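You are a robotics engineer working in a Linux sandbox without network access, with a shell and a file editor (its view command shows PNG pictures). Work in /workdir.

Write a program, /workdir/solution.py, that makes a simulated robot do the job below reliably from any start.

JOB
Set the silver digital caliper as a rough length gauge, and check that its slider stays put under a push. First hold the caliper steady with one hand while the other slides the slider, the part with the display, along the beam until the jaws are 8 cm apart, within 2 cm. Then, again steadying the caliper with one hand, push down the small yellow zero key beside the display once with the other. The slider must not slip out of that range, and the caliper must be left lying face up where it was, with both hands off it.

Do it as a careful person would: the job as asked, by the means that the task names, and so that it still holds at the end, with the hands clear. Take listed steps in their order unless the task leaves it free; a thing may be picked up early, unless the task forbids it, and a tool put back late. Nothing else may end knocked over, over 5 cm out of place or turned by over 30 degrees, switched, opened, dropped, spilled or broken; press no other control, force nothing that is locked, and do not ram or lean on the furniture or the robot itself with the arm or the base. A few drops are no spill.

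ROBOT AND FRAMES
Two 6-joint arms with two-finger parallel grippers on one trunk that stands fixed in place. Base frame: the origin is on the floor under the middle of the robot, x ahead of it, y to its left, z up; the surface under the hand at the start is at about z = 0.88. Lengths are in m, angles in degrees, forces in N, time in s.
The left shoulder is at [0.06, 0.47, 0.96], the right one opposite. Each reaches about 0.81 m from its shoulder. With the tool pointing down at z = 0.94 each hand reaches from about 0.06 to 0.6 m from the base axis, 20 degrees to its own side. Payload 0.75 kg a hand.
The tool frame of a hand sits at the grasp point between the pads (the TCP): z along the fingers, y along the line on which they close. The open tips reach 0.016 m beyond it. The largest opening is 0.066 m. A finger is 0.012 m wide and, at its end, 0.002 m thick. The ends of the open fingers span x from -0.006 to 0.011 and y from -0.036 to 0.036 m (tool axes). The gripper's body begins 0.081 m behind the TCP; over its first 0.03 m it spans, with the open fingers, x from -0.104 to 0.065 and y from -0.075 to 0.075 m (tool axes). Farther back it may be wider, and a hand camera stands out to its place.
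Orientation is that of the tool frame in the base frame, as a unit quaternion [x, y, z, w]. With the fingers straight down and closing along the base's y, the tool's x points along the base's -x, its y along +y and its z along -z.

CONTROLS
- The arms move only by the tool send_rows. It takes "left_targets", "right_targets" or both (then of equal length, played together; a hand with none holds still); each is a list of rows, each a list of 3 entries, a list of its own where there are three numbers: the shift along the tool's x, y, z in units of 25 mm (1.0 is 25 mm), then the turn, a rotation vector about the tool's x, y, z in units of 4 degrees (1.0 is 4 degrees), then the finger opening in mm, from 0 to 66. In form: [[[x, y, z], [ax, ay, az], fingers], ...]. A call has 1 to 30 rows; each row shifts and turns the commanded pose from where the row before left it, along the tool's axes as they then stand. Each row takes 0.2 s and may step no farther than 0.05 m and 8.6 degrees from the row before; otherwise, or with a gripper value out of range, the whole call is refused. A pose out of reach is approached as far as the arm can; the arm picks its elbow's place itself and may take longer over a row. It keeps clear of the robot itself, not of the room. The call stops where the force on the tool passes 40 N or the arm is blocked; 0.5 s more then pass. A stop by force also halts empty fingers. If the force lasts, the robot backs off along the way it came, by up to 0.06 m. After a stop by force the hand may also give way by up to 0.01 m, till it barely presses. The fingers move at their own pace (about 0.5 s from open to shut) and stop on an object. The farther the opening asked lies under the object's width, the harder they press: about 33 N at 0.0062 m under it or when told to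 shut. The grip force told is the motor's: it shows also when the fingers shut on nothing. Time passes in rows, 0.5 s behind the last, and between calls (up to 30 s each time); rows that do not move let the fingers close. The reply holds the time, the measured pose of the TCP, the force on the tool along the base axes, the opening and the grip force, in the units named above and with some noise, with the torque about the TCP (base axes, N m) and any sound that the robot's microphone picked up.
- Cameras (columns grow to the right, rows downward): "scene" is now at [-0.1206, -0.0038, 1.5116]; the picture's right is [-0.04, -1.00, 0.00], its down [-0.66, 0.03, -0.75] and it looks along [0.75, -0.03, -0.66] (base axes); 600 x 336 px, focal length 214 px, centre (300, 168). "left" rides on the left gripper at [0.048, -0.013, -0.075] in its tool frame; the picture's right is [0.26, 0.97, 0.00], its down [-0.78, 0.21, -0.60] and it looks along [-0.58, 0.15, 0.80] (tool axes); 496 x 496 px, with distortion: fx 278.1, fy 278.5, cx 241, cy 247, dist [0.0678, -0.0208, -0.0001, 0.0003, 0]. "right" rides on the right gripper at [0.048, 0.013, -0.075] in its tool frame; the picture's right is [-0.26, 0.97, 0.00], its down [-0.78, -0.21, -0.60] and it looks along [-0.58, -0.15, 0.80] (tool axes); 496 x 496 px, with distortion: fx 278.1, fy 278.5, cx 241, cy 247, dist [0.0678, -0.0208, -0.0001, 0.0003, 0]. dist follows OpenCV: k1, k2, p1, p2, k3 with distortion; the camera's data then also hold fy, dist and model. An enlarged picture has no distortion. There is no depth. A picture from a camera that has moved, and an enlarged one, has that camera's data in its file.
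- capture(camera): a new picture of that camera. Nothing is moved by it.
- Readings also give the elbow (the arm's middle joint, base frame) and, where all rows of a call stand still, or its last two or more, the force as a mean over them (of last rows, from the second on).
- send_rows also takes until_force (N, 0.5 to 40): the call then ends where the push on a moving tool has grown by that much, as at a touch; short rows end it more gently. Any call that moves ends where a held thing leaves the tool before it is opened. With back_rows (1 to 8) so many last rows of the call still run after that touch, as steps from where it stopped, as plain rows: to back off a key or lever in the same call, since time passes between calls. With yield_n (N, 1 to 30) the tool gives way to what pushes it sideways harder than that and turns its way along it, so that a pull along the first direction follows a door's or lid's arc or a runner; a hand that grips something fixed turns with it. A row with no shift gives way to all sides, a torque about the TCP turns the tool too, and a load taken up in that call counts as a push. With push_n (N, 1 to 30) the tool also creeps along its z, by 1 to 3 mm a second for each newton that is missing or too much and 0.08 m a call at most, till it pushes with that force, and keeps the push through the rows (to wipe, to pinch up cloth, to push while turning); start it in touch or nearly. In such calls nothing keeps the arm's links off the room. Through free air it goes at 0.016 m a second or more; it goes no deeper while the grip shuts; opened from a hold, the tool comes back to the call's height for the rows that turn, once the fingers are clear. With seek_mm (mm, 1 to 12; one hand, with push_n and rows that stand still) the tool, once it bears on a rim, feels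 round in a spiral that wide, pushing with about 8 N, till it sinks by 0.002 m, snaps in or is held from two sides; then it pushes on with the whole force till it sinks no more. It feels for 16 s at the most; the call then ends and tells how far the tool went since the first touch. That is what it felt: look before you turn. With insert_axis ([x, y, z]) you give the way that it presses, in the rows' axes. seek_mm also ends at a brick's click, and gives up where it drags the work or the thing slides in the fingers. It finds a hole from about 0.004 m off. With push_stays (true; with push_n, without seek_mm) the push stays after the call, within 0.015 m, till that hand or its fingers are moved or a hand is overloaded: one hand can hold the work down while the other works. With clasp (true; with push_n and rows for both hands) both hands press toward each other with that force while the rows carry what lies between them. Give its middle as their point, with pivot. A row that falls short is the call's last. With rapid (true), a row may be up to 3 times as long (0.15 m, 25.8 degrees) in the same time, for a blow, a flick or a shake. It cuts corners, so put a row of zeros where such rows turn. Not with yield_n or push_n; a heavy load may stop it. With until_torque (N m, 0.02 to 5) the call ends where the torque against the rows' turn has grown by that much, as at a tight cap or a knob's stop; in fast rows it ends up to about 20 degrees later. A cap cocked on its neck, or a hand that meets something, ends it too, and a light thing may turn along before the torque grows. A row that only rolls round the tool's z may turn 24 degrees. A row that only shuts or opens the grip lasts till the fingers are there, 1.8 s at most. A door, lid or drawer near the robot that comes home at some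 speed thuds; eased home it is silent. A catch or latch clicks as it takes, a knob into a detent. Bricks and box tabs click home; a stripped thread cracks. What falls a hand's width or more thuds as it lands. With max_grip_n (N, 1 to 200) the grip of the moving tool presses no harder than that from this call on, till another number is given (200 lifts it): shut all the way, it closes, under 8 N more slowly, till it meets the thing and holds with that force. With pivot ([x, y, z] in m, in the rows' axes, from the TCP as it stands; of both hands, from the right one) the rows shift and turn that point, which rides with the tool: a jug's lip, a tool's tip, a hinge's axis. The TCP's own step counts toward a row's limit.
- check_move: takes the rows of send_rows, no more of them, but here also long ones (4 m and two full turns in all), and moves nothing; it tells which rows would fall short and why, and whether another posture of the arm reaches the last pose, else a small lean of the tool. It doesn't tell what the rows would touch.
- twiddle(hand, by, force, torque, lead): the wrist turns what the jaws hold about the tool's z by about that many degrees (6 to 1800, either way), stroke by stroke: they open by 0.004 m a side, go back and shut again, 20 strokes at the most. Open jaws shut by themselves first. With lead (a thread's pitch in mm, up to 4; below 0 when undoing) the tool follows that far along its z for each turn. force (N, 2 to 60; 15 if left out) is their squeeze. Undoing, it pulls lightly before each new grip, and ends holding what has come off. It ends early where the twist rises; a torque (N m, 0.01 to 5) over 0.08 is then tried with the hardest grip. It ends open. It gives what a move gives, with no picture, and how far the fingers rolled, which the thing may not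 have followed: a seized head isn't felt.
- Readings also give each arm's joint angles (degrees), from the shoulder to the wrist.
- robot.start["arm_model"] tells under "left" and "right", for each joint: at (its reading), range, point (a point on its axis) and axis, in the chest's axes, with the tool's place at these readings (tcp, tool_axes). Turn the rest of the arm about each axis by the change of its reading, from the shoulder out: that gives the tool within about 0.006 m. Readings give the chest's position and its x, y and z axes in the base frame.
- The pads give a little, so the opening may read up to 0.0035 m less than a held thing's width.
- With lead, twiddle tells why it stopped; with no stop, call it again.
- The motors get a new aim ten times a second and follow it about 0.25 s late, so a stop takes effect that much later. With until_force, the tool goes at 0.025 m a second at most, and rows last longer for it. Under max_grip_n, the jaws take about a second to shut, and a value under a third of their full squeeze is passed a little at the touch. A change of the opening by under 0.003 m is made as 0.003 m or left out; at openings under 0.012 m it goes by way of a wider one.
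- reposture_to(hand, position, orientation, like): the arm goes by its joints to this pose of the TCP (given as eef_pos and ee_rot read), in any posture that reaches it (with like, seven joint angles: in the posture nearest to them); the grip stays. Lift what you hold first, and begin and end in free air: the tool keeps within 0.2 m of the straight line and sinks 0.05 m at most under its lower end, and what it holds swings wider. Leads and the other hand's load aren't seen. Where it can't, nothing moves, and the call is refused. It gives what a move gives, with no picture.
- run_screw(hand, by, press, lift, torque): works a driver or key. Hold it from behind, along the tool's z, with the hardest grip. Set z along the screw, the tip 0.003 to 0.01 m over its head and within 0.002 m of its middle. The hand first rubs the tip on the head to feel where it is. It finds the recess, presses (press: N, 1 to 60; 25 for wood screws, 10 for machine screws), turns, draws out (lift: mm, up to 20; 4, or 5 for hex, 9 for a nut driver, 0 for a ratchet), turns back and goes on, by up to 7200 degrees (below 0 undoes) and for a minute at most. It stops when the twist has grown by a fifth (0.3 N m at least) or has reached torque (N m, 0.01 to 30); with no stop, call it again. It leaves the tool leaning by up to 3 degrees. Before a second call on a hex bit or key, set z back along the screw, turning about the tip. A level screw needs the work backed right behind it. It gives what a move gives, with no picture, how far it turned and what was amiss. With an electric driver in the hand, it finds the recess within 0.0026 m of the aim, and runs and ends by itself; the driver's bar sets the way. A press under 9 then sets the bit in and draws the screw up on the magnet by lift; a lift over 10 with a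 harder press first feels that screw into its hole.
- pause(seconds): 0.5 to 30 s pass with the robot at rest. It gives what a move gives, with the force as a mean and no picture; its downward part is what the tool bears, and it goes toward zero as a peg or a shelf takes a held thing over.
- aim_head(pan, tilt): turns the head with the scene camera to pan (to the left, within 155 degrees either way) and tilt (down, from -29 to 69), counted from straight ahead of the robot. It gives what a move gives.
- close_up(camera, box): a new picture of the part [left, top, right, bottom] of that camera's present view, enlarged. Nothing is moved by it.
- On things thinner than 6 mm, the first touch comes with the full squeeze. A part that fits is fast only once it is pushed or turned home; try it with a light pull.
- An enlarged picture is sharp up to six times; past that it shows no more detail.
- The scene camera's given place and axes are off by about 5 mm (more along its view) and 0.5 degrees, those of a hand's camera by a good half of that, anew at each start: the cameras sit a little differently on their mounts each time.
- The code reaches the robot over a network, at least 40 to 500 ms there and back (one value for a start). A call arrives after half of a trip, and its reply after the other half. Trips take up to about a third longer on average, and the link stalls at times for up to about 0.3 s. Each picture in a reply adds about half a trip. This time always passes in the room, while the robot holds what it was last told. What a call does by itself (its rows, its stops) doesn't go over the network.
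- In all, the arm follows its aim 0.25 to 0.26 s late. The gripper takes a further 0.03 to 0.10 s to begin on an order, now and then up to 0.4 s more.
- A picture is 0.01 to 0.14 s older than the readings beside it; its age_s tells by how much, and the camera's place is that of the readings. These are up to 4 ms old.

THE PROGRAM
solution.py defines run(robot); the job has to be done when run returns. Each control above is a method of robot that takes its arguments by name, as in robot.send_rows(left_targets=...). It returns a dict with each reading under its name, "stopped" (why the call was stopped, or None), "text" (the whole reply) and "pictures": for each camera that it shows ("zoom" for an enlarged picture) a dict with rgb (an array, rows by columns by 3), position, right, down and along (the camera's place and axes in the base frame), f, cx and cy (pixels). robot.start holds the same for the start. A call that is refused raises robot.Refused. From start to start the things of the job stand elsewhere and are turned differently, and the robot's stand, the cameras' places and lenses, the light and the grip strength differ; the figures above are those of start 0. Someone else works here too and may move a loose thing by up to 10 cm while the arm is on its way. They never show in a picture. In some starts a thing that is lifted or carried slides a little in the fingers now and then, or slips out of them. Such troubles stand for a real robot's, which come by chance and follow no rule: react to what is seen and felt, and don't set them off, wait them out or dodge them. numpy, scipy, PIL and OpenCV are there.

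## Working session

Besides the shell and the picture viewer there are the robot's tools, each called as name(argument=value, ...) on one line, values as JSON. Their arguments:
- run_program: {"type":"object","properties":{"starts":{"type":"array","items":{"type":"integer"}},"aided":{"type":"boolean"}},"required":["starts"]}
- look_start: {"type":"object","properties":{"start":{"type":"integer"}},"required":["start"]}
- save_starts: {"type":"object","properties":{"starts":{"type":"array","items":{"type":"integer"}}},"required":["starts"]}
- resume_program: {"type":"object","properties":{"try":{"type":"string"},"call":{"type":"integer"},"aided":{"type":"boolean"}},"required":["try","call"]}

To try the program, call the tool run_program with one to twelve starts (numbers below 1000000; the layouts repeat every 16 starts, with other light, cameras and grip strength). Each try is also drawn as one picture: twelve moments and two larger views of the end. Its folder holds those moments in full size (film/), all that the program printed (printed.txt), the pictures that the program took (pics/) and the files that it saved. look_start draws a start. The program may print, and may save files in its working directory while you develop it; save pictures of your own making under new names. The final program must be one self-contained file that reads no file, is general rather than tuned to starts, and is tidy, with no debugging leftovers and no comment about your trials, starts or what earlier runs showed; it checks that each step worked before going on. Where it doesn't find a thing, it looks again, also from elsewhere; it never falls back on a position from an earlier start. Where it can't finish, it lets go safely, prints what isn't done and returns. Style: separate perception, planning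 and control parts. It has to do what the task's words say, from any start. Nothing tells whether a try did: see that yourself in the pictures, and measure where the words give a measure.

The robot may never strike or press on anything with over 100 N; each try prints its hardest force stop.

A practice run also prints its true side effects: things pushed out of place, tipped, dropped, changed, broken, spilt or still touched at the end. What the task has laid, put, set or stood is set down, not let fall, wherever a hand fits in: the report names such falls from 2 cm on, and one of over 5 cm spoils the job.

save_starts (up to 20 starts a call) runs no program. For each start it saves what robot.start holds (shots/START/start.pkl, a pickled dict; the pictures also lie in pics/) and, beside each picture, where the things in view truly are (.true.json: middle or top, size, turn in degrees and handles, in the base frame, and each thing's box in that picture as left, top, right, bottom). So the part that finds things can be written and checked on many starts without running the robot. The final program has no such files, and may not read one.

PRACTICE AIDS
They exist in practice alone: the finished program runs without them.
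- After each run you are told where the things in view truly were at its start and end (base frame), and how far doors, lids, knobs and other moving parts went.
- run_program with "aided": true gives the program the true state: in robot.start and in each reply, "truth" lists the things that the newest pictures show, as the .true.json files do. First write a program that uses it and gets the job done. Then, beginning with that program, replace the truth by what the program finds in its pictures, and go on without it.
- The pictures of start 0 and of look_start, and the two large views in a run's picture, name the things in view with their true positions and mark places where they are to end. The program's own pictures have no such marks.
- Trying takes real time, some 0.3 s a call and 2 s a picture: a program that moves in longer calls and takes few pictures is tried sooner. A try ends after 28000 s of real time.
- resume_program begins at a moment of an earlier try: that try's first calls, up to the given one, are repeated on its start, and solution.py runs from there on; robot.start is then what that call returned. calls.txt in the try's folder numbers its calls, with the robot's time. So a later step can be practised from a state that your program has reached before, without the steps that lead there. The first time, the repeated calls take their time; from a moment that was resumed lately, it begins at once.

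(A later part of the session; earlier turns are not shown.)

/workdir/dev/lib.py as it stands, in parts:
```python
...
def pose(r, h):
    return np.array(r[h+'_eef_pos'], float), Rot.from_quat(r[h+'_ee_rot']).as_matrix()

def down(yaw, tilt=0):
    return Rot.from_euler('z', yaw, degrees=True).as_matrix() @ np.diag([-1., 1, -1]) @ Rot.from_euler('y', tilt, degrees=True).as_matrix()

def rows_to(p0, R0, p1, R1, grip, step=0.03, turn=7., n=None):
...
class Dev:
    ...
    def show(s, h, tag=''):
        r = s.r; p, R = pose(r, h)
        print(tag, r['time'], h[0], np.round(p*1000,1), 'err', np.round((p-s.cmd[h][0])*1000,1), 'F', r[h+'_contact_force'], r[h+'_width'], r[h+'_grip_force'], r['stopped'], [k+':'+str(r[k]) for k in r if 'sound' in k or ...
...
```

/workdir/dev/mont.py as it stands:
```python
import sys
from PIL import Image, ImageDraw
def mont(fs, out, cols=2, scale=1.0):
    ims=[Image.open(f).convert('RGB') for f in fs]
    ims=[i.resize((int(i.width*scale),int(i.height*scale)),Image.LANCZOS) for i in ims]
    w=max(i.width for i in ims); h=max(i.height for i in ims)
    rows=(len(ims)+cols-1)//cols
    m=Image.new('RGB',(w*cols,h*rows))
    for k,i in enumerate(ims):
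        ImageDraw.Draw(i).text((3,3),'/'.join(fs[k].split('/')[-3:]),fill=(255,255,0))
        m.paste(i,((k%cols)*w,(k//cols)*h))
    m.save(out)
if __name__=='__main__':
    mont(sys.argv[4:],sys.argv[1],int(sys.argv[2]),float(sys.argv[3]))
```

run_program(starts=[15])

```text
start 15: the program crashed; ended at 0 s after 0 calls; force stops 0; side effects: none; picture: runs/005_start15/film.png
truly, at the start (base frame, m): digital caliper middle [0.356, 0.089, 0.884], turned -139.0 degrees; caliper slider middle [0.421, 0.131, 0.889], slid to -0.0 (shut 0.0, open 0.15); caliper zero key middle [0.413, 0.136, 0.896], slid to -0.0 (shut 0.0, open 0.001); aluminium block middle [0.59, 0.295, 0.895], turned -90.0 degrees; steel block middle [0.595, 0.21, 0.89], turned -90.0 degrees; vise knob middle [0.62, 0.41, 0.913], turned to -0.0 degrees (shut 0.0, open 360.0); front handwheel grip middle [0.604, -0.608, 0.934], turned to 0.0 degrees (shut 0.0, open 360.0); brass block middle [0.68, 0.305, 0.892], turned -90.0 degrees; front handwheel middle [0.647, -0.639, 0.946], turned to -0.1 degrees (shut 0.0, open 360.0)
truly, at the end (base frame, m): digital caliper middle [0.356, 0.089, 0.884], turned -139.0 degrees; caliper slider middle [0.421, 0.131, 0.889], slid to -0.0 (shut 0.0, open 0.15); caliper zero key middle [0.413, 0.136, 0.896], slid to -0.0 (shut 0.0, open 0.001); aluminium block middle [0.59, 0.295, 0.895], turned -90.0 degrees; steel block middle [0.595, 0.21, 0.89], turned -90.0 degrees; vise knob middle [0.62, 0.41, 0.913], turned to -0.0 degrees (shut 0.0, open 360.0); front handwheel grip middle [0.604, -0.608, 0.934], turned to 0.0 degrees (shut 0.0, open 360.0); brass block middle [0.68, 0.305, 0.892], turned -90.0 degrees; front handwheel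 middle [0.647, -0.639, 0.946], turned to -0.1 degrees (shut 0.0, open 360.0)
truly, parts that move: caliper slider slides from 0 (shut) to 150 (open) mm: -0 at the start, -0 to -0 on the way, -0 at the end; caliper zero key slides from 0 (shut) to 1 (open) mm: -0 at the start, -0 to -0 on the way, -0 at the end; vise knob turns from 0 (shut) to 360 (open) degrees: -0 at the start, -0 to -0 on the way, -0 at the end; front handwheel grip turns from 0 (shut) to 360 (open) degrees: 0 at the start, 0 to 0 on the way, 0 at the end; front handwheel turns from 0 (shut) to 360 (open) degrees: -0.1 at the start, -0.1 to -0.1 on the way, -0.1 at the end
Traceback (most recent call last):
  File "solution.py", line 5, in run
    s = np.array(d.truth['caliper slider']['centre']); yaw = d.truth['digital caliper']['yaw']
                 ~~~~~~~^^^^^^^^^^^^^^^^^^
KeyError: 'caliper slider'
```

run_program(starts=[15], aided=true)

```text
start 15: the program ran to its end; ended at 28 s after 27 calls; force stops 0; side effects: none; picture: runs/006_start15/film.png
truly, at the start (base frame, m): digital caliper middle [0.356, 0.089, 0.884], turned -139.0 degrees; caliper slider middle [0.421, 0.131, 0.889], slid to -0.0 (shut 0.0, open 0.15); caliper zero key middle [0.413, 0.136, 0.896], slid to -0.0 (shut 0.0, open 0.001); aluminium block middle [0.59, 0.295, 0.895], turned -90.0 degrees; steel block middle [0.595, 0.21, 0.89], turned -90.0 degrees; vise knob middle [0.62, 0.41, 0.913], turned to -0.0 degrees (shut 0.0, open 360.0); front handwheel grip middle [0.604, -0.608, 0.934], turned to 0.0 degrees (shut 0.0, open 360.0); brass block middle [0.68, 0.305, 0.892], turned -90.0 degrees; front handwheel middle [0.647, -0.639, 0.946], turned to -0.1 degrees (shut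 0.0, open 360.0)
truly, at the end (base frame, m): digital caliper middle [0.356, 0.089, 0.884], turned -139.0 degrees; caliper slider middle [0.421, 0.131, 0.889], slid to -0.0 (shut 0.0, open 0.15); caliper zero key middle [0.413, 0.136, 0.896], slid to -0.0 (shut 0.0, open 0.001); caliper power key middle [0.428, 0.149, 0.897], slid to -0.0 (shut 0.0, open 0.001); caliper lock screw middle [0.441, 0.121, 0.886], turned to 0.0 degrees (shut 0.0, open 180.0); vise knob middle [0.62, 0.41, 0.913], turned to -0.0 degrees (shut 0.0, open 360.0); steel bush middle [0.73, 0.37, 0.895], turned -90.0 degrees; small bench grinder middle [0.742, -0.004, 0.93], turned -90.0 degrees; spur gear middle [0.74, 0.44, 0.886], turned -90.0 degrees; vise jaw middle [0.62, 0.54, 0.913], slid to -0.0 (shut -0.04, open 0.044); large plastic bag middle [0.802, 0.005, 0.959]; drill vise middle [0.62, 0.54, 0.903], turned -90.0 degrees; front handwheel grip middle [0.604, -0.608, 0.934], turned to 0.0 degrees (shut 0.0, open 360.0); pink grinding wheel middle [0.771, -0.071, 0.94], turned to -0.0 degrees (shut 0.0, open 360.0); front handwheel middle [0.647, -0.639, 0.946], turned to -0.1 degrees (shut 0.0, open 360.0)
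truly, parts that move: caliper slider slides from 0 (shut) to 150 (open) mm: -0 at the start, -0 to -0 on the way, -0 at the end; caliper zero key slides from 0 (shut) to 1 (open) mm: -0 at the start, -0 to -0 on the way, -0 at the end; vise knob turns from 0 (shut) to 360 (open) degrees: -0 at the start, -0 to -0 on the way, -0 at the end; front handwheel grip turns from 0 (shut) to 360 (open) degrees: 0 at the start, 0 to 0 on the way, 0 at the end; front handwheel turns from 0 (shut) to 360 (open) degrees: -0.1 at the start, -0.1 to -0.1 on the way, -0.1 at the end; pink grinding wheel turns from 0 (shut) to 360 (open) degrees: -0 at the start, -0 to -0 on the way, -0 at the end; caliper power key slides from 0 (shut) to 1 (open) mm: -0 at the start, -0 to -0 on the way, -0 at the end; caliper lock screw turns from 0 (shut) to 180 (open) degrees: 0 at the start, 0 to 0 on the way, 0 at the end
 2.4 l [399.  141.3 967.7] err [-5.6  8.2 10.4] F [-24.7, 24.1, -8.2] 0.0661 0.0 None []
[44.6, 50.1, 0.0, 32.7, -1.5, 125.2, -1.7]
 5.0 l [362.6 177.  933.9] err [-6.5  5.4 -0.9] F [11.9, -11.7, 0.6] 0.0661 0.0 None []
[44.1, 6.9, 0.0, 107.5, -0.1, 50.2, -2.5]
 8.6 l [379.2  87.6 944.1] err [-1.2  8.5  9.3] F [-11.5, 18.8, -4.0] 0.0661 0.0 None []
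[56.5, 30.3, 0.0, 69.9, -16.3, 81.1, 102.5]
 11.1 l [413.9 124.6 966.9] err [-5.  10.   9.6] F [-18.3, 11.0, -4.3] 0.0661 0.0 None []
[33.3, 30.9, 0.0, 67.7, 28.3, 87.1, 73.5]
 14.8 l [438.1 133.8 953.3] err [-3.1  9.3 -2.7] F [14.9, -12.7, -0.1] 0.0661 0.0 None []
[40.9, 15.4, 0.0, 94.0, 2.6, 45.2, 172.6]
 18.4 l [414.7 125.1 967. ] err [-4.2 10.5  9.7] F [-18.1, 12.0, -4.4] 0.0661 0.1 None []
[32.9, 30.8, 0.0, 68.0, 29.0, 86.9, 73.8]
 20.3 l [ 355.9   63.4 1030.9] err [ 0.1  7.  -9.9] F [-1.9, 2.1, -9.8] 0.0661 0.1 None []
[42.8, 29.6, 0.0, 57.7, 29.1, 94.2, 88.5]
 24.1 l [358.4 177.  971.5] err [-5.2  5.8 -2.5] F [14.4, -12.6, 3.4] 0.0661 0.1 None []
[44.8, 12.7, 0.0, 90.5, -0.7, 76.2, -1.0]
 27.8 l [452.7 193.3 943.8] err [-8.9 10.4  9. ] F [-18.4, 9.6, -4.4] 0.0661 0.0 None []
[29.4, 27.8, 0.0, 73.8, 14.2, 81.2, -109.6]
```

```bash
cd /workdir; ls runs/006_start15/pics/*zoom.png; python3 dev/mont.py m1.png 3 1.2 $(ls runs/006_start15/pics/*zoom.png)
```

```text
runs/006_start15/pics/003_zoom.png
runs/006_start15/pics/007_zoom.png
runs/006_start15/pics/010_zoom.png
runs/006_start15/pics/014_zoom.png
runs/006_start15/pics/017_zoom.png
runs/006_start15/pics/021_zoom.png
runs/006_start15/pics/024_zoom.png
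runs/006_start15/pics/028_zoom.png
runs/006_start15/pics/031_zoom.png
```

View /workdir/m1.png

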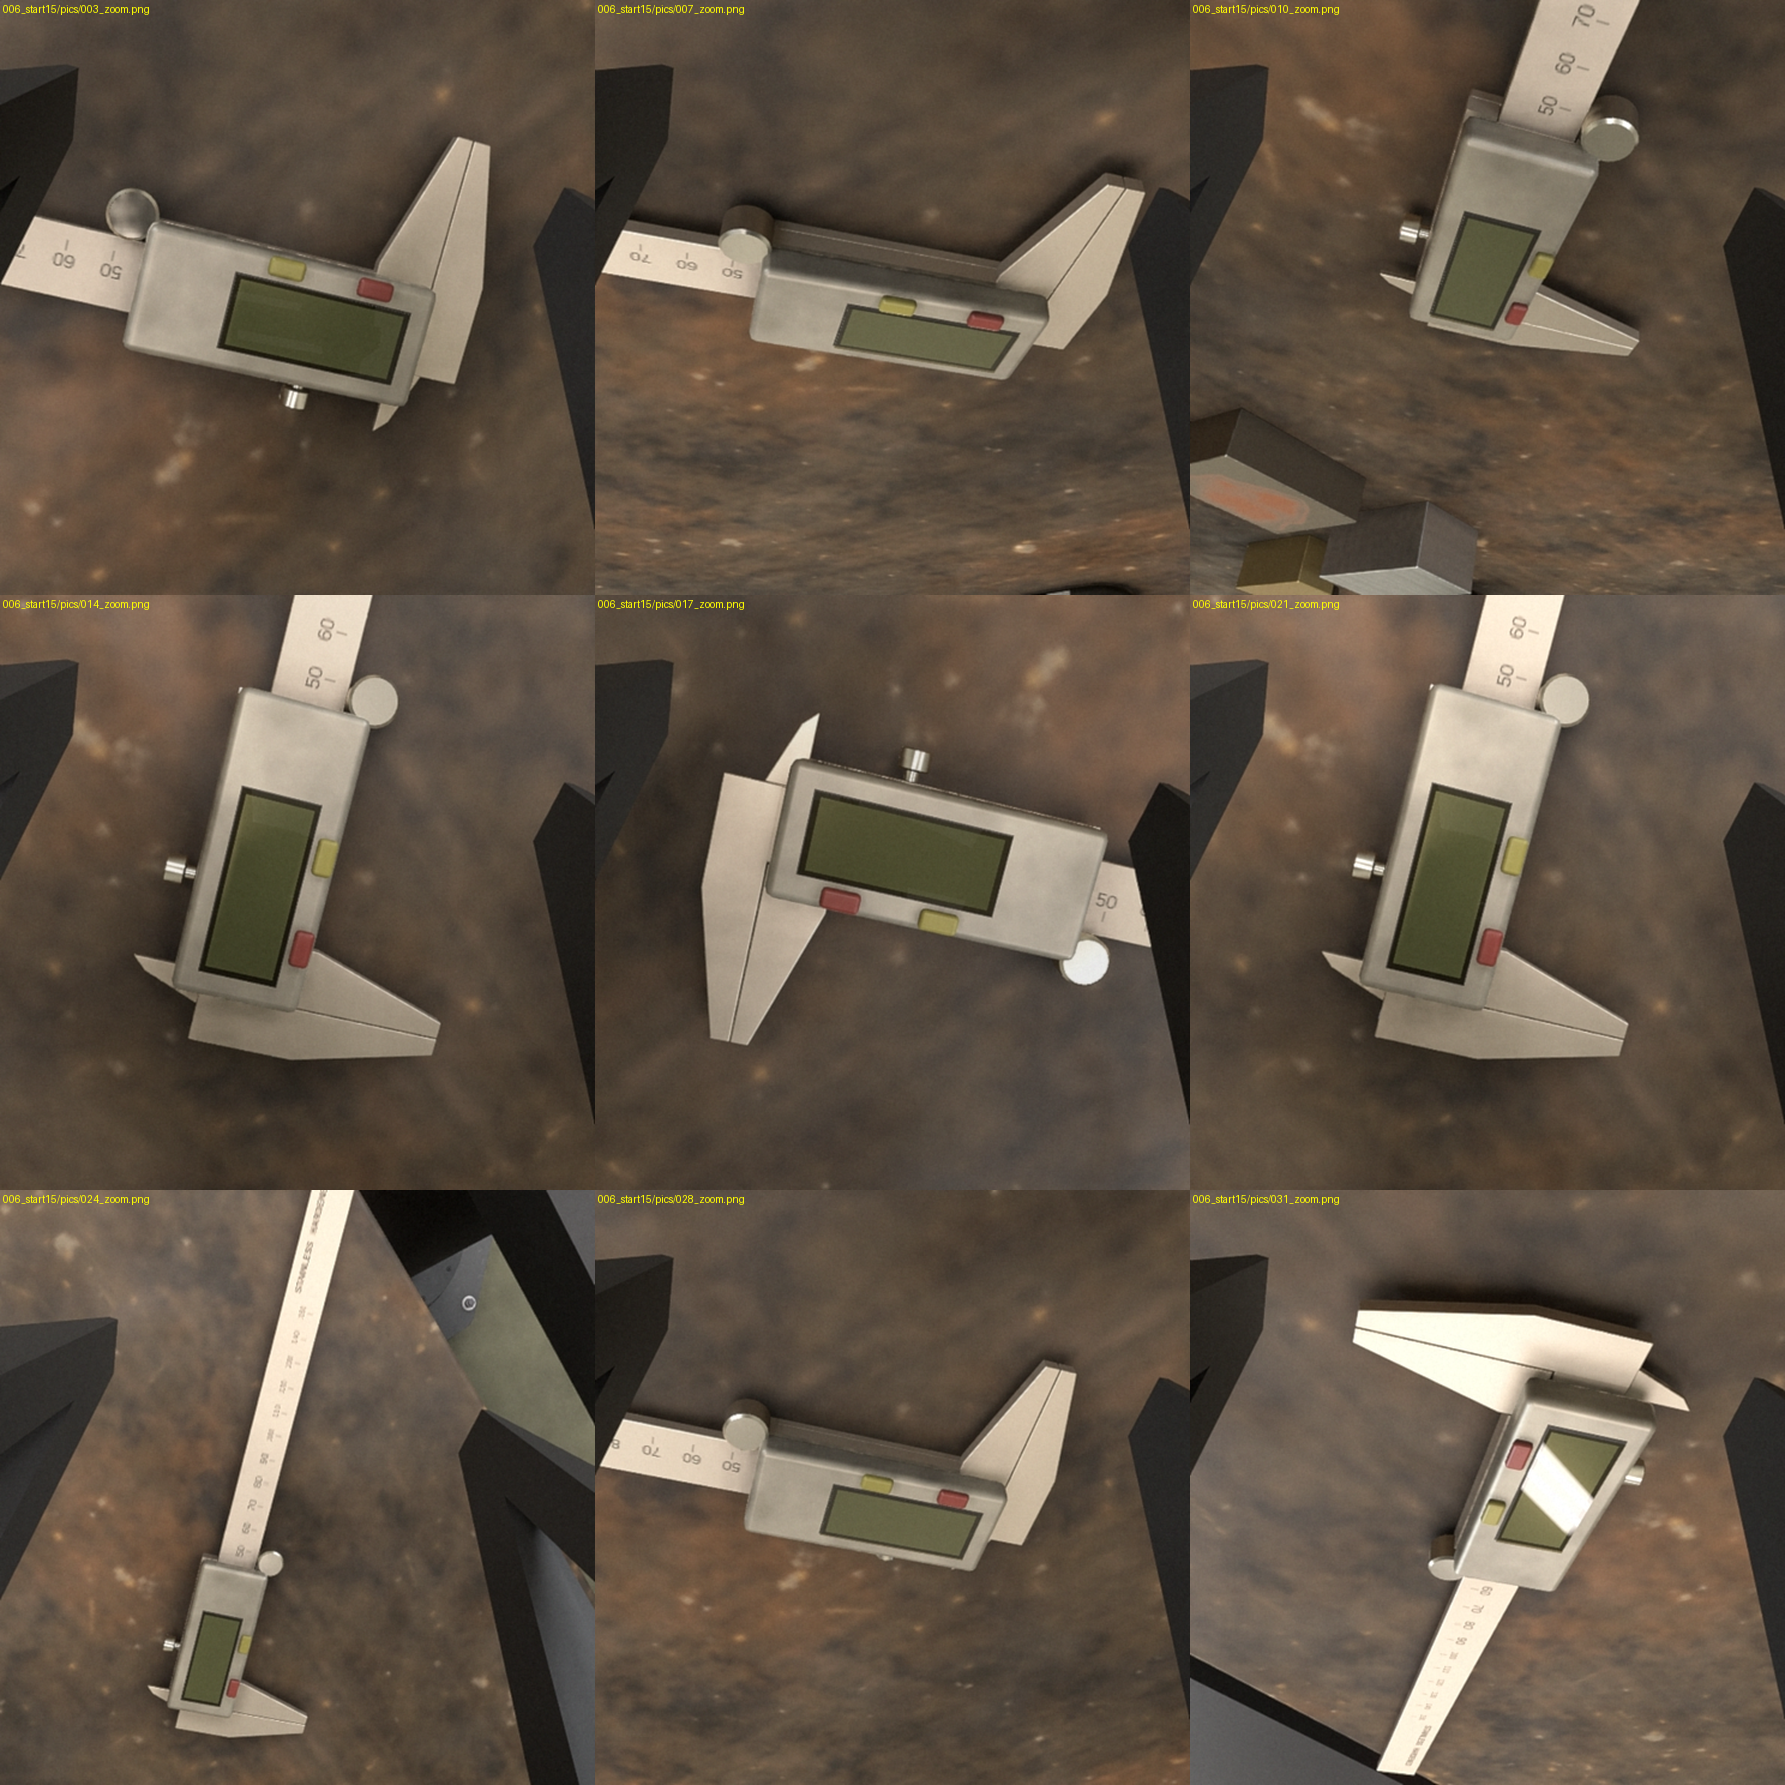

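```bash
cd /workdir; cat > dev/ba.py <<'EOF'
import numpy as np, json, pickle
from scipy.spatial.transform import Rotation as Rot
from scipy.optimize import least_squares
V={
'003':((0,0),dict(A=(458,137),B=(490,146),C=(483,287),D=(454,383),E=(373,430),G1=(237,272),G2=(411,313),G3=(391,384),G4=(217,347),Y=(287,268),R=(375,289),t50=(114,258),t60=(66,245),W=(132,213))),
'007':((595,0),dict(A=(1108,186),B=(1144,192),C=(1107,293),D=(1063,349),G1=(848,304),G2=(1020,333),G3=(996,371),G4=(833,346),Y=(897,305),R=(985,320),t60=(688,254),t70=(641,248),W=(744,246))),
'010':((1190,0),dict(A=(1639,341),B=(1630,356),C=(1510,343),D=(1428,327),E=(1380,273),G1=(1541,230),G2=(1496,330),G3=(1430,315),G4=(1465,211),Y=(1541,266),R=(1517,314),t50=(1565,110),t60=(1582,69),t70=(1602,22),W=(1610,141))),
'014':((0,595),dict(A=(441,1023),B=(432,1055),C=(292,1059),D=(188,1038),E=(134,955),G1=(322,805),G2=(277,987),G3=(198,970),G4=(242,786),Y=(326,858),R=(302,949),t50=(330,680),t60=(341,633),W=(374,701))),
'017':((595,595),dict(A=(748,1045),B=(711,1038),C=(702,886),D=(725,773),E=(819,713),G1=(993,916),G2=(798,873),G3=(816,790),G4=(1014,835),Y=(938,922),R=(840,902),t50=(1104,917),W=(1084,961))),
'028':((595,1190),dict(A=(1044,1366),B=(1076,1373),C=(1058,1481),D=(1021,1545),G1=(834,1484),G2=(983,1512),G3=(963,1559),G4=(819,1532),Y=(877,1483),R=(953,1498),t50=(735,1453),t60=(694,1447),t70=(654,1440),W=(744,1432))),
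'031':((1190,1190),dict(A=(1353,1342),B=(1359,1310),C=(1534,1316),D=(1653,1344),E=(1689,1411),G1=(1498,1542),G2=(1548,1424),G3=(1627,1441),G4=(1565,1552),Y=(1493,1512),R=(1520,1454))),
'024':((0,1190),dict(A=(307,1717),B=(302,1733),C=(230,1737),D=(176,1728),E=(148,1686),G1=(243,1619),G2=(222,1707),G3=(181,1700),G4=(202,1611),Y=(245,1645),R=(233,1688),t50=(249,1552),t150=(310,1314),t100=(279,1437))),
}
P0=dict(A=(4,-48,0),B=(-3,-48,0),C=(-14,-8,0),D=(-14,12,0),E=(0,24,0),G1=(40,-6,8),G2=(3,-6,8),G3=(3,10,8),G4=(40,10,8),Y=(30,-10,9),R=(10,-10,9),W=(62,-12,4))
names=list(P0); 
yaw=-139; Rw=Rot.from_euler('z',yaw,degrees=True).as_matrix(); 
o=np.array([0.421,0.131,0.887])*1000-Rw@[30,0,0]
cams={};x0=[]
for k in V:
    j=json.load(open(f'runs/006_start15/pics/{k}_zoom.json')); cams[k]=j
    Rc=np.array([j['right'],j['down'],j['along']])
    x0+=list(Rot.from_matrix(Rc@Rw).as_rotvec())+list(Rc@(o-np.array(j['position'])*1000))
x0=np.array(x0+[c for n in names for c in P0[n]],float)
def res(x):
    P=dict(zip(names,x[6*len(V):].reshape(-1,3)))
    for t in (50,60,70,100,150): P[f't{t}']=np.array([t+14.,-5,0])
    r=[]
    for i,k in enumerate(V):
        R=Rot.from_rotvec(x[6*i:6*i+3]).as_matrix();t=x[6*i+3:6*i+6];j=cams[k]
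        for n,p in V[k][1].items():
            q=R@P[n]+t; uv=(np.array(p)-V[k][0])/1.2
            r+=list(j['f']*q[:2]/q[2]+[j['cx'],j['cy']]-uv)
    r+=[10*P[n][2] for n in 'ABCD']+[20*(P['G1'][1]-P['G2'][1]),20*(P['G3'][1]-P['G4'][1]), 10*(P['A'][1]-P['B'][1])]
    return np.array(r)
s=least_squares(res,x0,loss='soft_l1')
print(np.sqrt(np.mean(s.fun**2)))
for n,p in zip(names,s.x[6*len(V):].reshape(-1,3)): print(n,np.round(p,2))
out={}
for i,k in enumerate(V):
    R=Rot.from_rotvec(s.x[6*i:6*i+3]).as_matrix();t=s.x[6*i+3:6*i+6];j=cams[k]
    Rc=np.array([j['right'],j['down'],j['along']])
    print(k,'rot err',np.round(np.degrees(Rot.from_matrix(Rc.T@R@Rw.T).as_rotvec()),1),'cam err',np.round(o+Rw@(-R.T@t)-np.array(j['position'])*1000,1))
    out[k]=(R,t,j)
pickle.dump(out,open('dev/ba.pkl','wb'))
def onplane(k,p,z):
    R,t,j=out[k];uv=(np.array(p)-V[k][0])/1.2
    d=R.T@[(uv[0]-j['cx'])/j['f'],(uv[1]-j['cy'])/j['f'],1];C=-R.T@t
    return np.round(C+d*(z-C[2])/d[2],1)
print('tail',onplane('031',(1377,1770),0),onplane('031',(1415,1775),0))
# orthophotos
import cv2
tiles=[]
for k,z in (('014',0),('017',0),('003',0),('014',8.5),('017',8.5),('003',8.5)):
    R,t,j=out[k];im=cv2.imread(f'runs/006_start15/pics/{k}_zoom.png')
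    u,v=np.meshgrid(np.arange(-20,80,1/6),np.arange(30,-55,-1/6))
    q=np.stack([u,v,u*0+z],-1)@R.T+t
    w=cv2.remap(im,(j['f']*q[...,0]/q[...,2]+j['cx']-.5).astype('f'),(j['f']*q[...,1]/q[...,2]+j['cy']-.5).astype('f'),cv2.INTER_CUBIC)
    g=w.copy()
    for a in range(-20,80,10): cv2.line(g,((a+20)*6,0),((a+20)*6,600),(255,255,0),1); cv2.putText(w,str(a),((a+20)*6+2,12),0,.4,(0,255,255))
    for a in range(-50,31,10): cv2.line(g,(0,(30-a)*6),(600,(30-a)*6),(255,255,0),1); cv2.putText(w,str(a),(2,(30-a)*6-2),0,.4,(0,255,255))
    tiles.append(cv2.addWeighted(w,.7,g,.3,0))
cv2.imwrite('m1.png',np.vstack([np.hstack(tiles[:3]),np.hstack(tiles[3:])]))
EOF
python3 dev/ba.py
```

```text
0.5508644969725128
A [-4.460e+00 -4.897e+01  1.000e-02]
B [-12.35 -48.98  -0.  ]
C [-2.008e+01 -1.698e+01 -2.000e-02]
D [-1.981e+01  7.030e+00  1.000e-02]
E [-4.04 22.79 -2.16]
G1 [38.22 -8.51  8.56]
G2 [-1.58 -8.51  8.6 ]
G3 [-1.53  8.37  8.73]
G4 [38.35  8.37  8.41]
Y [ 27.76 -11.93   9.07]
R [  7.78 -11.78   9.09]
W [ 61.92 -14.97   2.8 ]
003 rot err [-1.   0.7  1.8] cam err [-0.4 -1.1 -1.1]
007 rot err [-0.9  1.3  3.2] cam err [1.  3.2 0.2]
010 rot err [-0.8  1.   2.7] cam err [ 0.8 -0.7  0.9]
014 rot err [-1.   0.5  2.1] cam err [ 3.5  0.5 -4.2]
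017 rot err [-1.   1.1  2.8] cam err [2.  0.5 1. ]
028 rot err [-0.2  0.8  3.2] cam err [3.7 5.6 0.6]
031 rot err [-2.1  1.9  2.8] cam err [1.6 1.4 1.4]
024 rot err [-1.   1.2  1.5] cam err [ 3.1 -1.8 -3.7]
tail [212.4 -13.4   0. ] [212.8   2.5  -0. ]
```

View /workdir/m1.png

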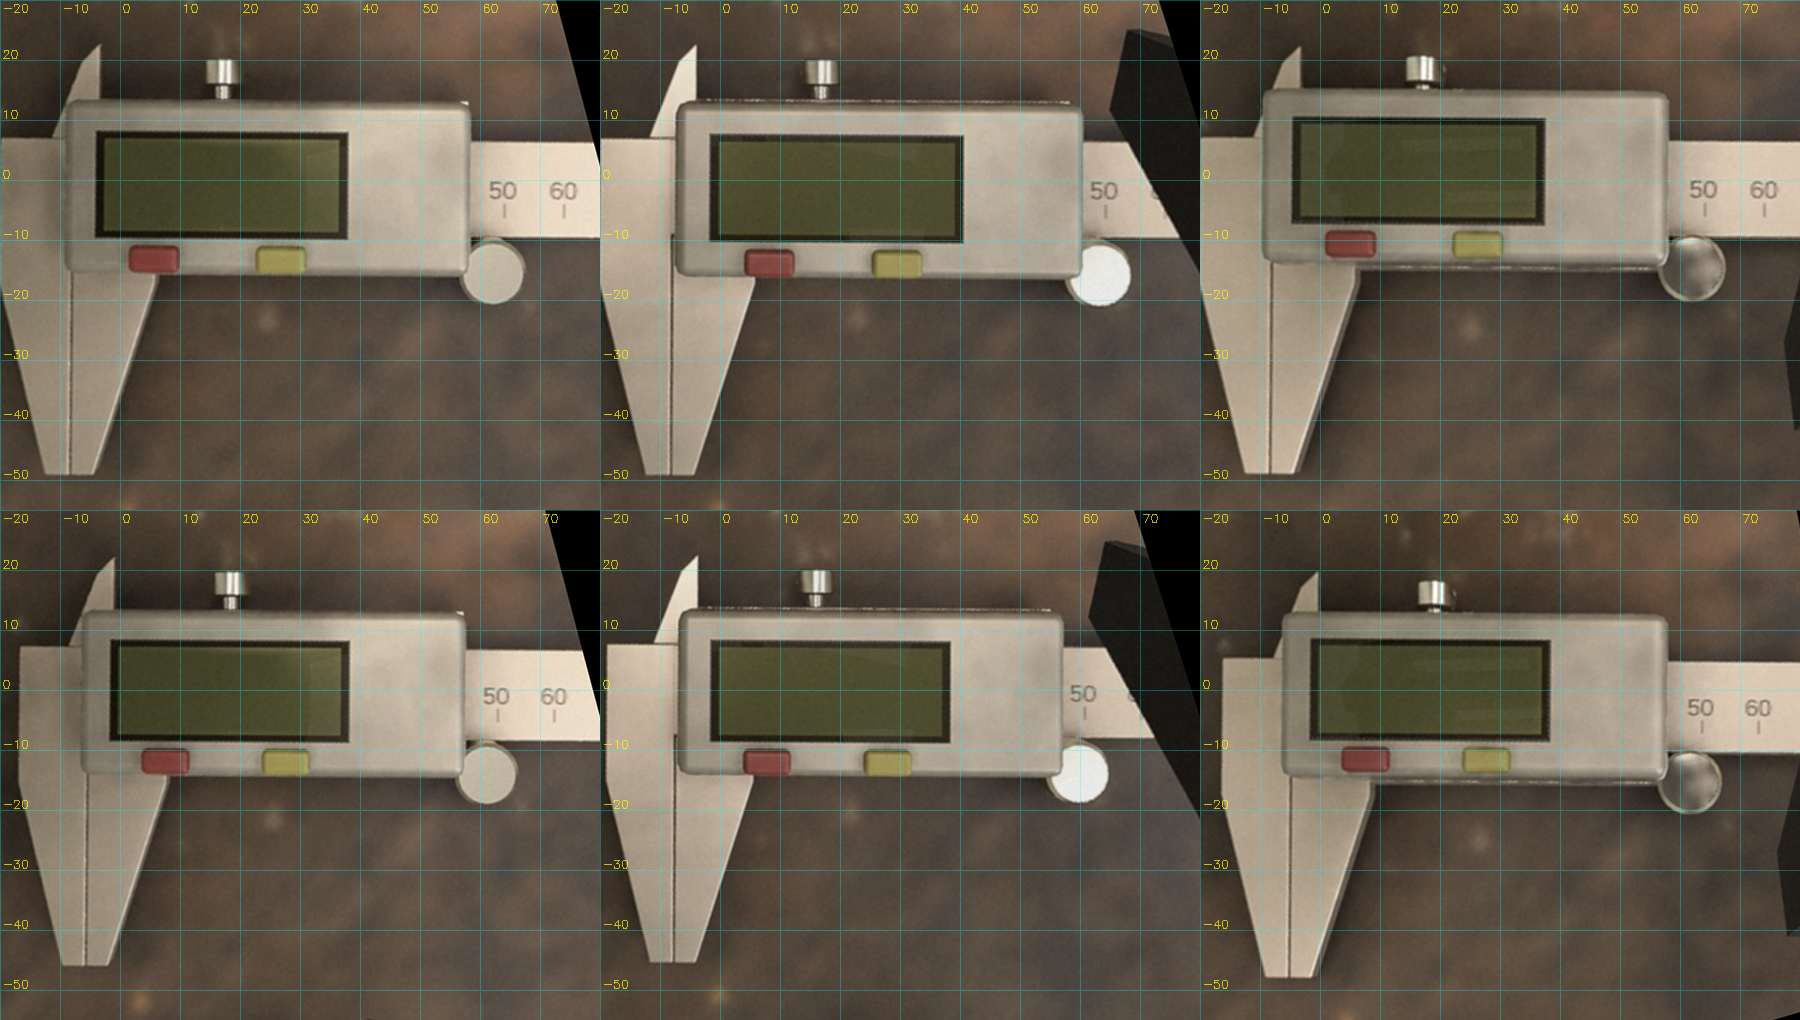

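```bash
cd /workdir; cat > solution.py <<'EOF'
import sys; sys.path.insert(0, '/workdir/dev')
from lib import *
def run(robot):
    d = Dev(robot); log=[]
    def go(p, tag='', R_=None, **kw):
        r = d.go('left', p, R if R_ is None else R_, 0, tag, **kw); log.append((tag, d.cmd['left'], {k:v for k,v in r.items() if k not in('pictures','truth')})); return r
    R = down(-45, -30)
    p = np.array([0.48, 0.05+0.06, 0.93]); p=np.array([0.40,0.0,0.93])
    print(robot.check_move(left_targets=rows_to(*d.cmd['left'], p, R, 0)))
    go(p); print(d.r['left_joint angles'])
    rad = np.array([.586, -.81, 0]); tan = np.array([.81, .586, 0]); z = np.array([0, 0, 1.])
    for name, ax in (('z', z), ('rad', rad), ('tan', tan)):
        for k in (3, 6, 9, 6, 3, 0, -3, 0):
            go(p + ax*k/1000, f'{name}{k}')
    for k in range(3):
        d.r = robot.pause(seconds=3); d.show('left', 'pause')
    for k in (20, 30, 35, 40, 45, 50, 55, 60):
        go(p - z*k/1000, f'dn{k}', n=3)
    for k in (5, 10, 20, 30):
        go(p - z*.06 + tan*k/1000, f'tan{k}', n=3)
    go(p)
    pickle.dump(log, open('log.pkl','wb'))
EOF
```

```text
(no output)
```

run_program(starts=[12], aided=true)

```text
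start 12: the program ran to its end; ended at 50 s after 42 calls; force stops 0; side effects: none; picture: runs/007_start12/film.png
truly, at the start (base frame, m): digital caliper middle [0.478, -0.07, 0.884], turned -100.0 degrees; caliper slider middle [0.502, 0.004, 0.889], slid to -0.0 (shut 0.0, open 0.15); steel block middle [0.595, 0.26, 0.89], turned -90.0 degrees
truly, at the end (base frame, m): digital caliper middle [0.478, -0.07, 0.884], turned -100.0 degrees; caliper slider middle [0.502, 0.004, 0.889], slid to -0.0 (shut 0.0, open 0.15); grinder switch middle [0.686, 0.075, 0.905], turned to -12.0 degrees (shut -12.0, open 12.0); short clamp bolt middle [0.642, -0.184, 0.891], turned 77.0 degrees; small plastic bag middle [0.706, -0.059, 0.883]; short bolt's clamp plate middle [0.66, -0.169, 0.892], slid to 0.011 (shut 0.0, open 0.066); flange nut middle [0.639, -0.2, 0.89], turned 77.0 degrees; steel block middle [0.595, 0.26, 0.89], turned -90.0 degrees; large brass washer middle [0.721, -0.106, 0.881], turned -90.0 degrees; small brass washer middle [0.722, -0.107, 0.883], turned -90.0 degrees; small bench grinder middle [0.742, 0.046, 0.93], turned -90.0 degrees; pink grinding wheel middle [0.771, -0.021, 0.94], turned to -0.0 degrees (shut 0.0, open 360.0); abrasive disc middle [0.774, -0.096, 0.885], turned -90.0 degrees; aluminium block middle [0.59, 0.345, 0.895], turned -90.0 degrees; spanner middle [0.778, -0.166, 0.884], turned -22.0 degrees; large plastic bag middle [0.802, 0.055, 0.959]
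truly, parts that move: caliper slider slides from 0 (shut) to 150 (open) mm: -0 at the start, -0 to -0 on the way, -0 at the end; grinder switch turns from -12 (shut) to 12 (open) degrees: -12 at the start, -12 to -12 on the way, -12 at the end; short bolt's clamp plate slides from 0 (shut) to 66 (open) mm: 11 at the start, 11 to 11 on the way, 11 at the end; pink grinding wheel turns from 0 (shut) to 360 (open) degrees: -0 at the start, -0 to -0 on the way, -0 at the end
-11.7] F [10.8, -17.0, 0.0] 0.0 25.2 None []
rad-3 15.1 l [398.3   2.5 914.6] err [  0.1   0.1 -15.4] F [12.1, -18.1, -0.8] 0.0 24.8 None []
rad0 15.9 l [398.4   2.5 914.8] err [ -1.6   2.5 -15.2] F [-3.1, 5.2, -5.7] 0.0 25.0 None []
tan3 16.8 l [400.    3.5 915.1] err [ -2.4   1.7 -14.9] F [-0.7, 0.4, -4.8] 0.0 25.5 None []
tan6 17.6 l [402.3   4.8 915.3] err [ -2.6   1.3 -14.7] F [-2.0, 1.3, -6.0] 0.0 24.6 None []
tan9 18.4 l [405.3   6.9 915.9] err [ -2.    1.6 -14.1] F [-1.1, 2.2, -4.3] 0.0 25.2 None []
tan6 19.2 l [404.8   6.  916.1] err [ -0.1   2.5 -13.9] F [-1.0, 2.5, -4.4] 0.0 24.9 None []
tan3 20.1 l [403.    4.7 916.6] err [  0.6   2.9 -13.4] F [-1.4, 3.5, -6.3] 0.0 25.4 None []
tan0 20.9 l [400.3   2.6 917.2] err [  0.3   2.6 -12.8] F [-0.3, 0.7, -5.6] 0.0 25.3 None []
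tan-3 21.7 l [3.975e+02 2.000e-01 9.175e+02] err [ -0.1   2.  -12.5] F [0.0, 2.1, -5.2] 0.0 24.9 None []
tan0 22.5 l [3.979e+02 4.000e-01 9.177e+02] err [ -2.1   0.4 -12.3] F [1.8, -3.4, -4.2] 0.0 25.1 None []
pause 26.1 l [3.982e+02 6.000e-01 9.185e+02] err [ -1.8   0.6 -11.5] F [5.0, -9.6, -1.9] 0.0 25.3 None []
pause 29.8 l [3.983e+02 8.000e-01 9.190e+02] err [ -1.7   0.8 -11. ] F [4.6, -8.1, -2.2] 0.0 25.3 None []
pause 33.4 l [3.982e+02 7.000e-01 9.195e+02] err [ -1.8   0.7 -10.5] F [4.0, -6.5, -2.2] 0.0 25.3 None []
dn20 34.6 l [399.4  -1.3 915.9] err [-0.6 -1.3  5.9] F [2.5, -5.0, 5.9] 0.0 24.9 None []
dn30 35.8 l [399.8  -2.2 909.2] err [-0.2 -2.2  9.2] F [2.0, -3.3, 6.1] 0.0 24.1 None []
dn35 37.1 l [400.1  -2.  903.5] err [ 0.1 -2.   8.5] F [1.7, -3.3, 6.3] 0.0 25.3 None []
dn40 38.4 l [400.1  -1.7 898.7] err [ 0.1 -1.7  8.7] F [2.0, -2.8, 6.6] 0.0 24.9 None []
dn45 39.6 l [401.1  -2.5 898.4] err [ 1.1 -2.5 13.4] F [-0.1, -2.3, 15.0] 0.0 25.1 None []
dn50 40.9 l [401.4  -2.9 898.4] err [ 1.4 -2.9 18.4] F [-0.7, -0.7, 17.4] 0.0 24.9 None []
dn55 42.1 l [401.4  -3.  898.3] err [ 1.4 -3.  23.3] F [-2.6, 1.6, 22.1] 0.0 24.5 None []
dn60 43.3 l [401.8  -3.9 898.3] err [ 1.8 -3.9 28.3] F [-6.8, 7.6, 24.4] 0.0 24.8 None []
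tan5 44.5 l [402.   -4.  898.2] err [-2.  -6.9 28.2] F [-6.3, 3.3, 23.4] 0.0 25.4 None []
tan10 45.8 l [402.1  -4.  898.2] err [-6.  -9.9 28.2] F [-8.8, 2.3, 23.6] 0.0 24.7 None []
tan20 47.0 l [403.   -4.1 898.2] err [-13.2 -15.8  28.2] F [-11.2, -0.5, 21.7] 0.0 24.6 None []
tan30 48.2 l [403.8  -4.1 898.1] err [-20.5 -21.7  28.1] F [-18.0, 2.3, 20.3] 0.0 24.7 None []
 49.5 l [400.2   3.5 909.9] err [  0.2   3.5 -20.1] F [-0.2, 1.5, -10.1] 0.0 24.5 None []
```

```bash
cd /workdir; head -18 runs/007_start12/printed.txt | cut -c1-400; cat > dev/ik.py <<'EOF'
import numpy as np
from scipy.spatial.transform import Rotation as Rot
def Ry(a): return Rot.from_euler('y',a).as_matrix()
def Rz(a): return Rot.from_euler('z',a).as_matrix()
def ik(h,p,R):
    s=-1 if h=='left' else 1
    w=p-R[:,2]*0.1998-np.array([0.06,-s*0.47,0.96])
    az=np.arctan2(w[1],w[0]); r=np.hypot(w[0],w[1]); L1=np.hypot(.0595,.3); L2=.3; off=np.arctan2(.0595,.3)
    c=(r*r+w[2]**2-L1*L1-L2*L2)/(2*L1*L2); e=np.arccos(np.clip(c,-1,1))
    q2=np.arctan2(r,w[2])-np.arctan2(L2*np.sin(e),L1+L2*np.cos(e))-off; q3=e+off
    M=(Rz(az)@Ry(q2+q3)).T@R
    a=np.arctan2(M[1,2],M[0,2]); b=np.arccos(M[2,2]); g=np.arctan2(M[2,1],-M[2,0])
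    return np.degrees([s*az,q2,q3,s*a,b,s*g])
EOF
python3 - <<'EOF'
import sys,pickle; sys.path.insert(0,'dev')
from ik import *; from lib import pose
np.set_printoptions(suppress=True,linewidth=200)
for tag,(p,R),r in pickle.load(open('runs/007_start12/log.pkl','rb')):
    qc=ik('left',p,R); q=np.delete(r['left_joint angles'],2)
    print(f'{tag:6}',np.round(q-qc,2),np.round(ik('left',*pose(r,'left'))-q,1),r['left_contact_force'],r['left_torque'])
EOF
```

```text
{'stopped': None, 'text': 'every row is in reach', 'every row is in reach': '', 'truth': [{'name': 'digital caliper', 'centre': [0.478, -0.07, 0.884], 'size': [0.244, 0.072, 0.003], 'yaw': -100.0, 'tilt': 1, 'foot_top_z': [0.88, 0.888]}, {'name': 'caliper slider', 'centre': [0.502, 0.004, 0.889], 'handles': [[0.499, -0.018, 0.89]], 'moves': 'slides', 'axis': [-0.17, -0.99, -0.02], 'now': -0.0, 'sh
 2.6 l [3.985e+02 1.000e-01 9.373e+02] err [-1.5  0.1  7.3] F [1.6, -3.1, 6.1] 0.0 25.1 None []
[56.1, 27.8, 0.0, 79.4, -8.2, 43.1, 15.8]
z3 3.4 l [399.    1.1 936. ] err [-1.   1.1  3. ] F [-8.7, 12.6, -1.1] 0.0 24.8 None []
z6 4.2 l [398.9   1.8 936.2] err [-1.1  1.8  0.2] F [-10.5, 15.6, -3.1] 0.0 24.6 None []
z9 5.0 l [398.9   1.9 937.4] err [-1.1  1.9 -1.6] F [-10.7, 14.3, -4.0] 0.0 24.9 None []
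z6 5.9 l [399.    1.8 937.5] err [-1.   1.8  1.5] F [-5.6, 7.2, 0.8] 0.0 24.9 None []
z3 6.7 l [399.3   1.3 937.8] err [-0.7  1.3  4.8] F [-5.4, 7.8, 3.6] 0.0 24.6 None []
z0 7.5 l [3.999e+02 1.000e-01 9.370e+02] err [-0.1  0.1  7. ] F [-1.5, 3.3, 4.8] 0.0 24.5 None []
z-3 8.3 l [ 4.002e+02 -7.000e-01  9.361e+02] err [ 0.2 -0.7  9.1] F [2.6, -3.1, 6.4] 0.0 24.8 None []
z0 9.2 l [ 4.002e+02 -6.000e-01  9.358e+02] err [ 0.2 -0.6  5.8] F [-2.8, 5.4, 1.6] 0.0 25.0 None []
rad3 10.0 l [400.7  -1.2 933.2] err [-1.1  1.2  3.2] F [-12.0, 16.7, -2.7] 0.0 25.0 None []
rad6 10.9 l [403.1  -4.2 932.7] err [-0.4  0.7  2.7] F [-10.9, 17.1, -2.6] 0.0 25.5 None []
rad9 11.8 l [404.4  -6.3 932.7] err [-0.9  1.   2.7] F [-11.3, 16.9, -3.0] 0.0 25.2 None []
rad6 12.7 l [403.8  -5.5 930.5] err [ 0.3 -0.6  0.5] F [4.8, -8.7, 4.6] 0.0 25.1 None []
rad3 13.5 l [402.3  -3.1 925.8] err [ 0.5 -0.7 -4.2] F [7.5, -10.9, 3.2] 0.0 25.1 None []
rad0 14.3 l [3.996e+02 4.000e-01 9.183e+02] err [ -0.4   0.4 -11.7] F [10.8, -17.0, 0.0] 0.0 25.2 None []
rad-3 15.1 l [398.3   2.5 914.6] err [  0.1   0.1 -15.4] F [12.1, -18.1, -0.8] 0.0 24.8 None []
       [ 0.1  -0.85  0.26 -0.15  0.16  0.33] [ 0.  -0.  -0.   0.1 -0.  -0. ] [1.6, -3.1, 6.1] [0.41, 0.17, 0.08]
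z3     [-0.   -0.57  0.55  0.08 -0.21 -0.07] [ 0.  -0.  -0.  -0.  -0.   0.1] [-8.7, 12.6, -1.1] [-0.36, -0.26, -0.06]
z6     [-0.   -0.39  0.65  0.01 -0.19 -0.08] [-0.1 -0.1  0.1  0.1 -0.2 -0.1] [-10.5, 15.6, -3.1] [-0.33, -0.25, 0.01]
z9     [-0.   -0.22  0.65  0.04 -0.16  0.02] [ 0.  -0.   0.  -0.2 -0.1  0.2] [-10.7, 14.3, -4.0] [-0.35, -0.28, -0.1]
z6     [-0.   -0.39  0.35  0.11  0.31 -0.08] [ 0.  -0.  -0.  -0.2 -0.   0.2] [-5.6, 7.2, 0.8] [0.17, 0.03, 0.04]
z3     [-0.   -0.57 -0.05  0.18  0.59 -0.17] [-0.   0.   0.  -0.1  0.   0.1] [-5.4, 7.8, 3.6] [0.41, 0.29, 0.07]
z0     [-0.   -0.55 -0.34  0.25  0.66 -0.27] [-0.  -0.   0.1 -0.1 -0.1  0.1] [-1.5, 3.3, 4.8] [0.4, 0.28, 0.04]
z-3    [-0.   -0.64 -0.53  0.32  0.63 -0.37] [-0.  -0.  -0.  -0.1  0.1  0.1] [2.6, -3.1, 6.4] [0.37, 0.32, 0.06]
z0     [-0.   -0.45 -0.24  0.25  0.16 -0.27] [-0. -0.  0. -0.  0. -0.] [-2.8, 5.4, 1.6] [-0.34, -0.13, -0.04]
rad3   [ 0.01 -0.63  0.44  0.18  0.06 -0.17] [-0.   0.1 -0.  -0.1 -0.   0.1] [-12.0, 16.7, -2.7] [-0.35, -0.26, -0.09]
rad6   [ 0.02 -0.42  0.23  0.12  0.06 -0.07] [-0.  -0.   0.1 -0.2 -0.2  0.2] [-10.9, 17.1, -2.6] [-0.36, -0.29, -0.02]
rad9   [ 0.03 -0.41  0.23  0.05  0.05  0.02] [-0.  -0.1  0.1 -0.  -0.1  0. ] [-11.3, 16.9, -3.0] [-0.3, -0.26, -0.08]
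rad6   [ 0.02  0.18 -0.47  0.12  0.56 -0.07] [ 0.   0.  -0.  -0.2 -0.1  0.2] [4.8, -8.7, 4.6] [0.31, 0.2, 0.04]
rad3   [ 0.01  0.77 -0.66  0.18  0.56 -0.17] [-0.  -0.   0.1 -0.2 -0.1  0.2] [7.5, -10.9, 3.2] [0.34, 0.3, 0.05]
rad0   [-0.    1.35 -0.34  0.25  0.56 -0.27] [-0.  -0.   0.  -0.1 -0.1  0. ] [10.8, -17.0, 0.0] [0.39, 0.3, 0.07]
rad-3  [-0.01  1.82 -0.61  0.32  0.64 -0.37] [-0.   0.  -0.  -0.1 -0.   0.1] [12.1, -18.1, -0.8] [0.35, 0.33, 0.08]
rad0   [-0.    1.25  0.36  0.15  0.16 -0.27] [-0.  -0.1  0.1  0.  -0.2  0.1] [-3.1, 5.2, -5.7] [-0.11, -0.04, -0.03]
tan3   [0.16 1.26 0.23 0.   0.22 0.12] [-0.  -0.   0.1 -0.1 -0.   0.2] [-0.7, 0.4, -4.8] [0.03, -0.08, -0.03]
tan6   [ 0.11  1.28  0.2  -0.05  0.27  0.12] [ 0.1  0.  -0.  -0.1  0.   0.2] [-2.0, 1.3, -6.0] [0.0, -0.12, -0.01]
tan9   [0.07 1.29 0.09 0.09 0.32 0.01] [ 0.  -0.   0.  -0.2  0.   0.2] [-1.1, 2.2, -4.3] [0.24, 0.01, -0.01]
tan6   [-0.19  1.28  0.1   0.35  0.27 -0.48] [-0.  -0.   0.   0.  -0.1  0.1] [-1.0, 2.5, -4.4] [-0.04, 0.11, 0.03]
tan3   [-0.24  1.16  0.13  0.4   0.22 -0.58] [-0.  -0.   0.1 -0.  -0.2  0.1] [-1.4, 3.5, -6.3] [-0.17, 0.01, -0.02]
tan0   [-0.2   1.15  0.06  0.35  0.16 -0.47] [-0.  -0.   0.2 -0.1 -0.1  0.2] [-0.3, 0.7, -5.6] [-0.3, -0.12, -0.04]
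tan-3  [-0.16  1.13  0.09  0.3   0.09 -0.36] [ 0.   0.   0.  -0.1  0.   0.1] [0.0, 2.1, -5.2] [-0.27, -0.1, -0.04]
tan0   [0.2  1.15 0.06 0.05 0.26 0.03] [-0.   0.  -0.  -0.1 -0.   0.1] [1.8, -3.4, -4.2] [-0.15, -0.18, 0.0]
dn20   [ 0.1  -0.39 -0.33  0.26  0.54 -0.35] [-0.  -0.1  0.   0.1 -0.2 -0.1] [2.5, -5.0, 5.9] [0.31, 0.28, 0.08]
dn30   [ 0.1  -0.62 -0.71  0.34  0.74 -0.41] [ 0.   0.  -0.  -0.1  0.1  0.1] [2.0, -3.3, 6.1] [0.35, 0.32, 0.09]
dn35   [-0.   -0.51 -0.68  0.39  0.68 -0.5 ] [ 0.1 -0.   0.  -0.1  0.   0.2] [1.7, -3.3, 6.3] [0.38, 0.28, 0.08]
dn40   [-0.   -0.6  -0.62  0.35  0.72 -0.5 ] [ 0.   0.  -0.   0.2  0.1 -0.2] [2.0, -2.8, 6.6] [0.38, 0.3, 0.08]
dn45   [-0.   -0.91 -0.86  0.41  1.04 -0.49] [ 0.  -0.   0.  -0.2 -0.1  0.2] [-0.1, -2.3, 15.0] [0.52, 0.44, 0.09]
dn50   [-0.   -1.43 -0.97  0.37  1.17 -0.5 ] [ 0.  0. -0.  0.  0. -0.] [-0.7, -0.7, 17.4] [0.56, 0.48, 0.05]
dn55   [-0.   -2.05 -0.77  0.34  1.08 -0.51] [ 0.   0.1  0.  -0.  -0.   0. ] [-2.6, 1.6, 22.1] [0.65, 0.51, 0.1]
dn60   [ 0.1  -2.39 -0.95  0.22  1.29 -0.42] [-0.  -0.   0.1  0.1 -0.1 -0. ] [-6.8, 7.6, 24.4] [0.69, 0.54, 0.09]
tan5   [ 0.59 -2.37 -0.99  0.12  1.3   0.01] [ 0.  -0.   0.1 -0.1 -0.1  0.3] [-6.3, 3.3, 23.4] [0.72, 0.4, 0.08]
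tan10  [ 0.99 -2.35 -1.02  0.41  1.29  0.04] [ 0.1 -0.1  0.1 -0.3 -0.1  0.4] [-8.8, 2.3, 23.6] [0.67, 0.46, 0.05]
tan20  [ 1.88 -2.35 -0.92  0.77  1.15  0.23] [-0.  -0.  -0.  -0.  -0.1 -0. ] [-11.2, -0.5, 21.7] [0.61, 0.42, 0.05]
tan30  [ 2.67 -2.38 -0.86  1.22  0.96  0.24] [ 0.  -0.   0.   0.  -0.   0.1] [-18.0, 2.3, 20.3] [0.51, 0.47, -0.02]
       [-0.3   1.85  0.06  0.45  0.36 -0.57] [-0.   0.  -0.  -0.   0.  -0.1] [-0.2, 1.5, -10.1] [-0.36, -0.11, -0.06]
```

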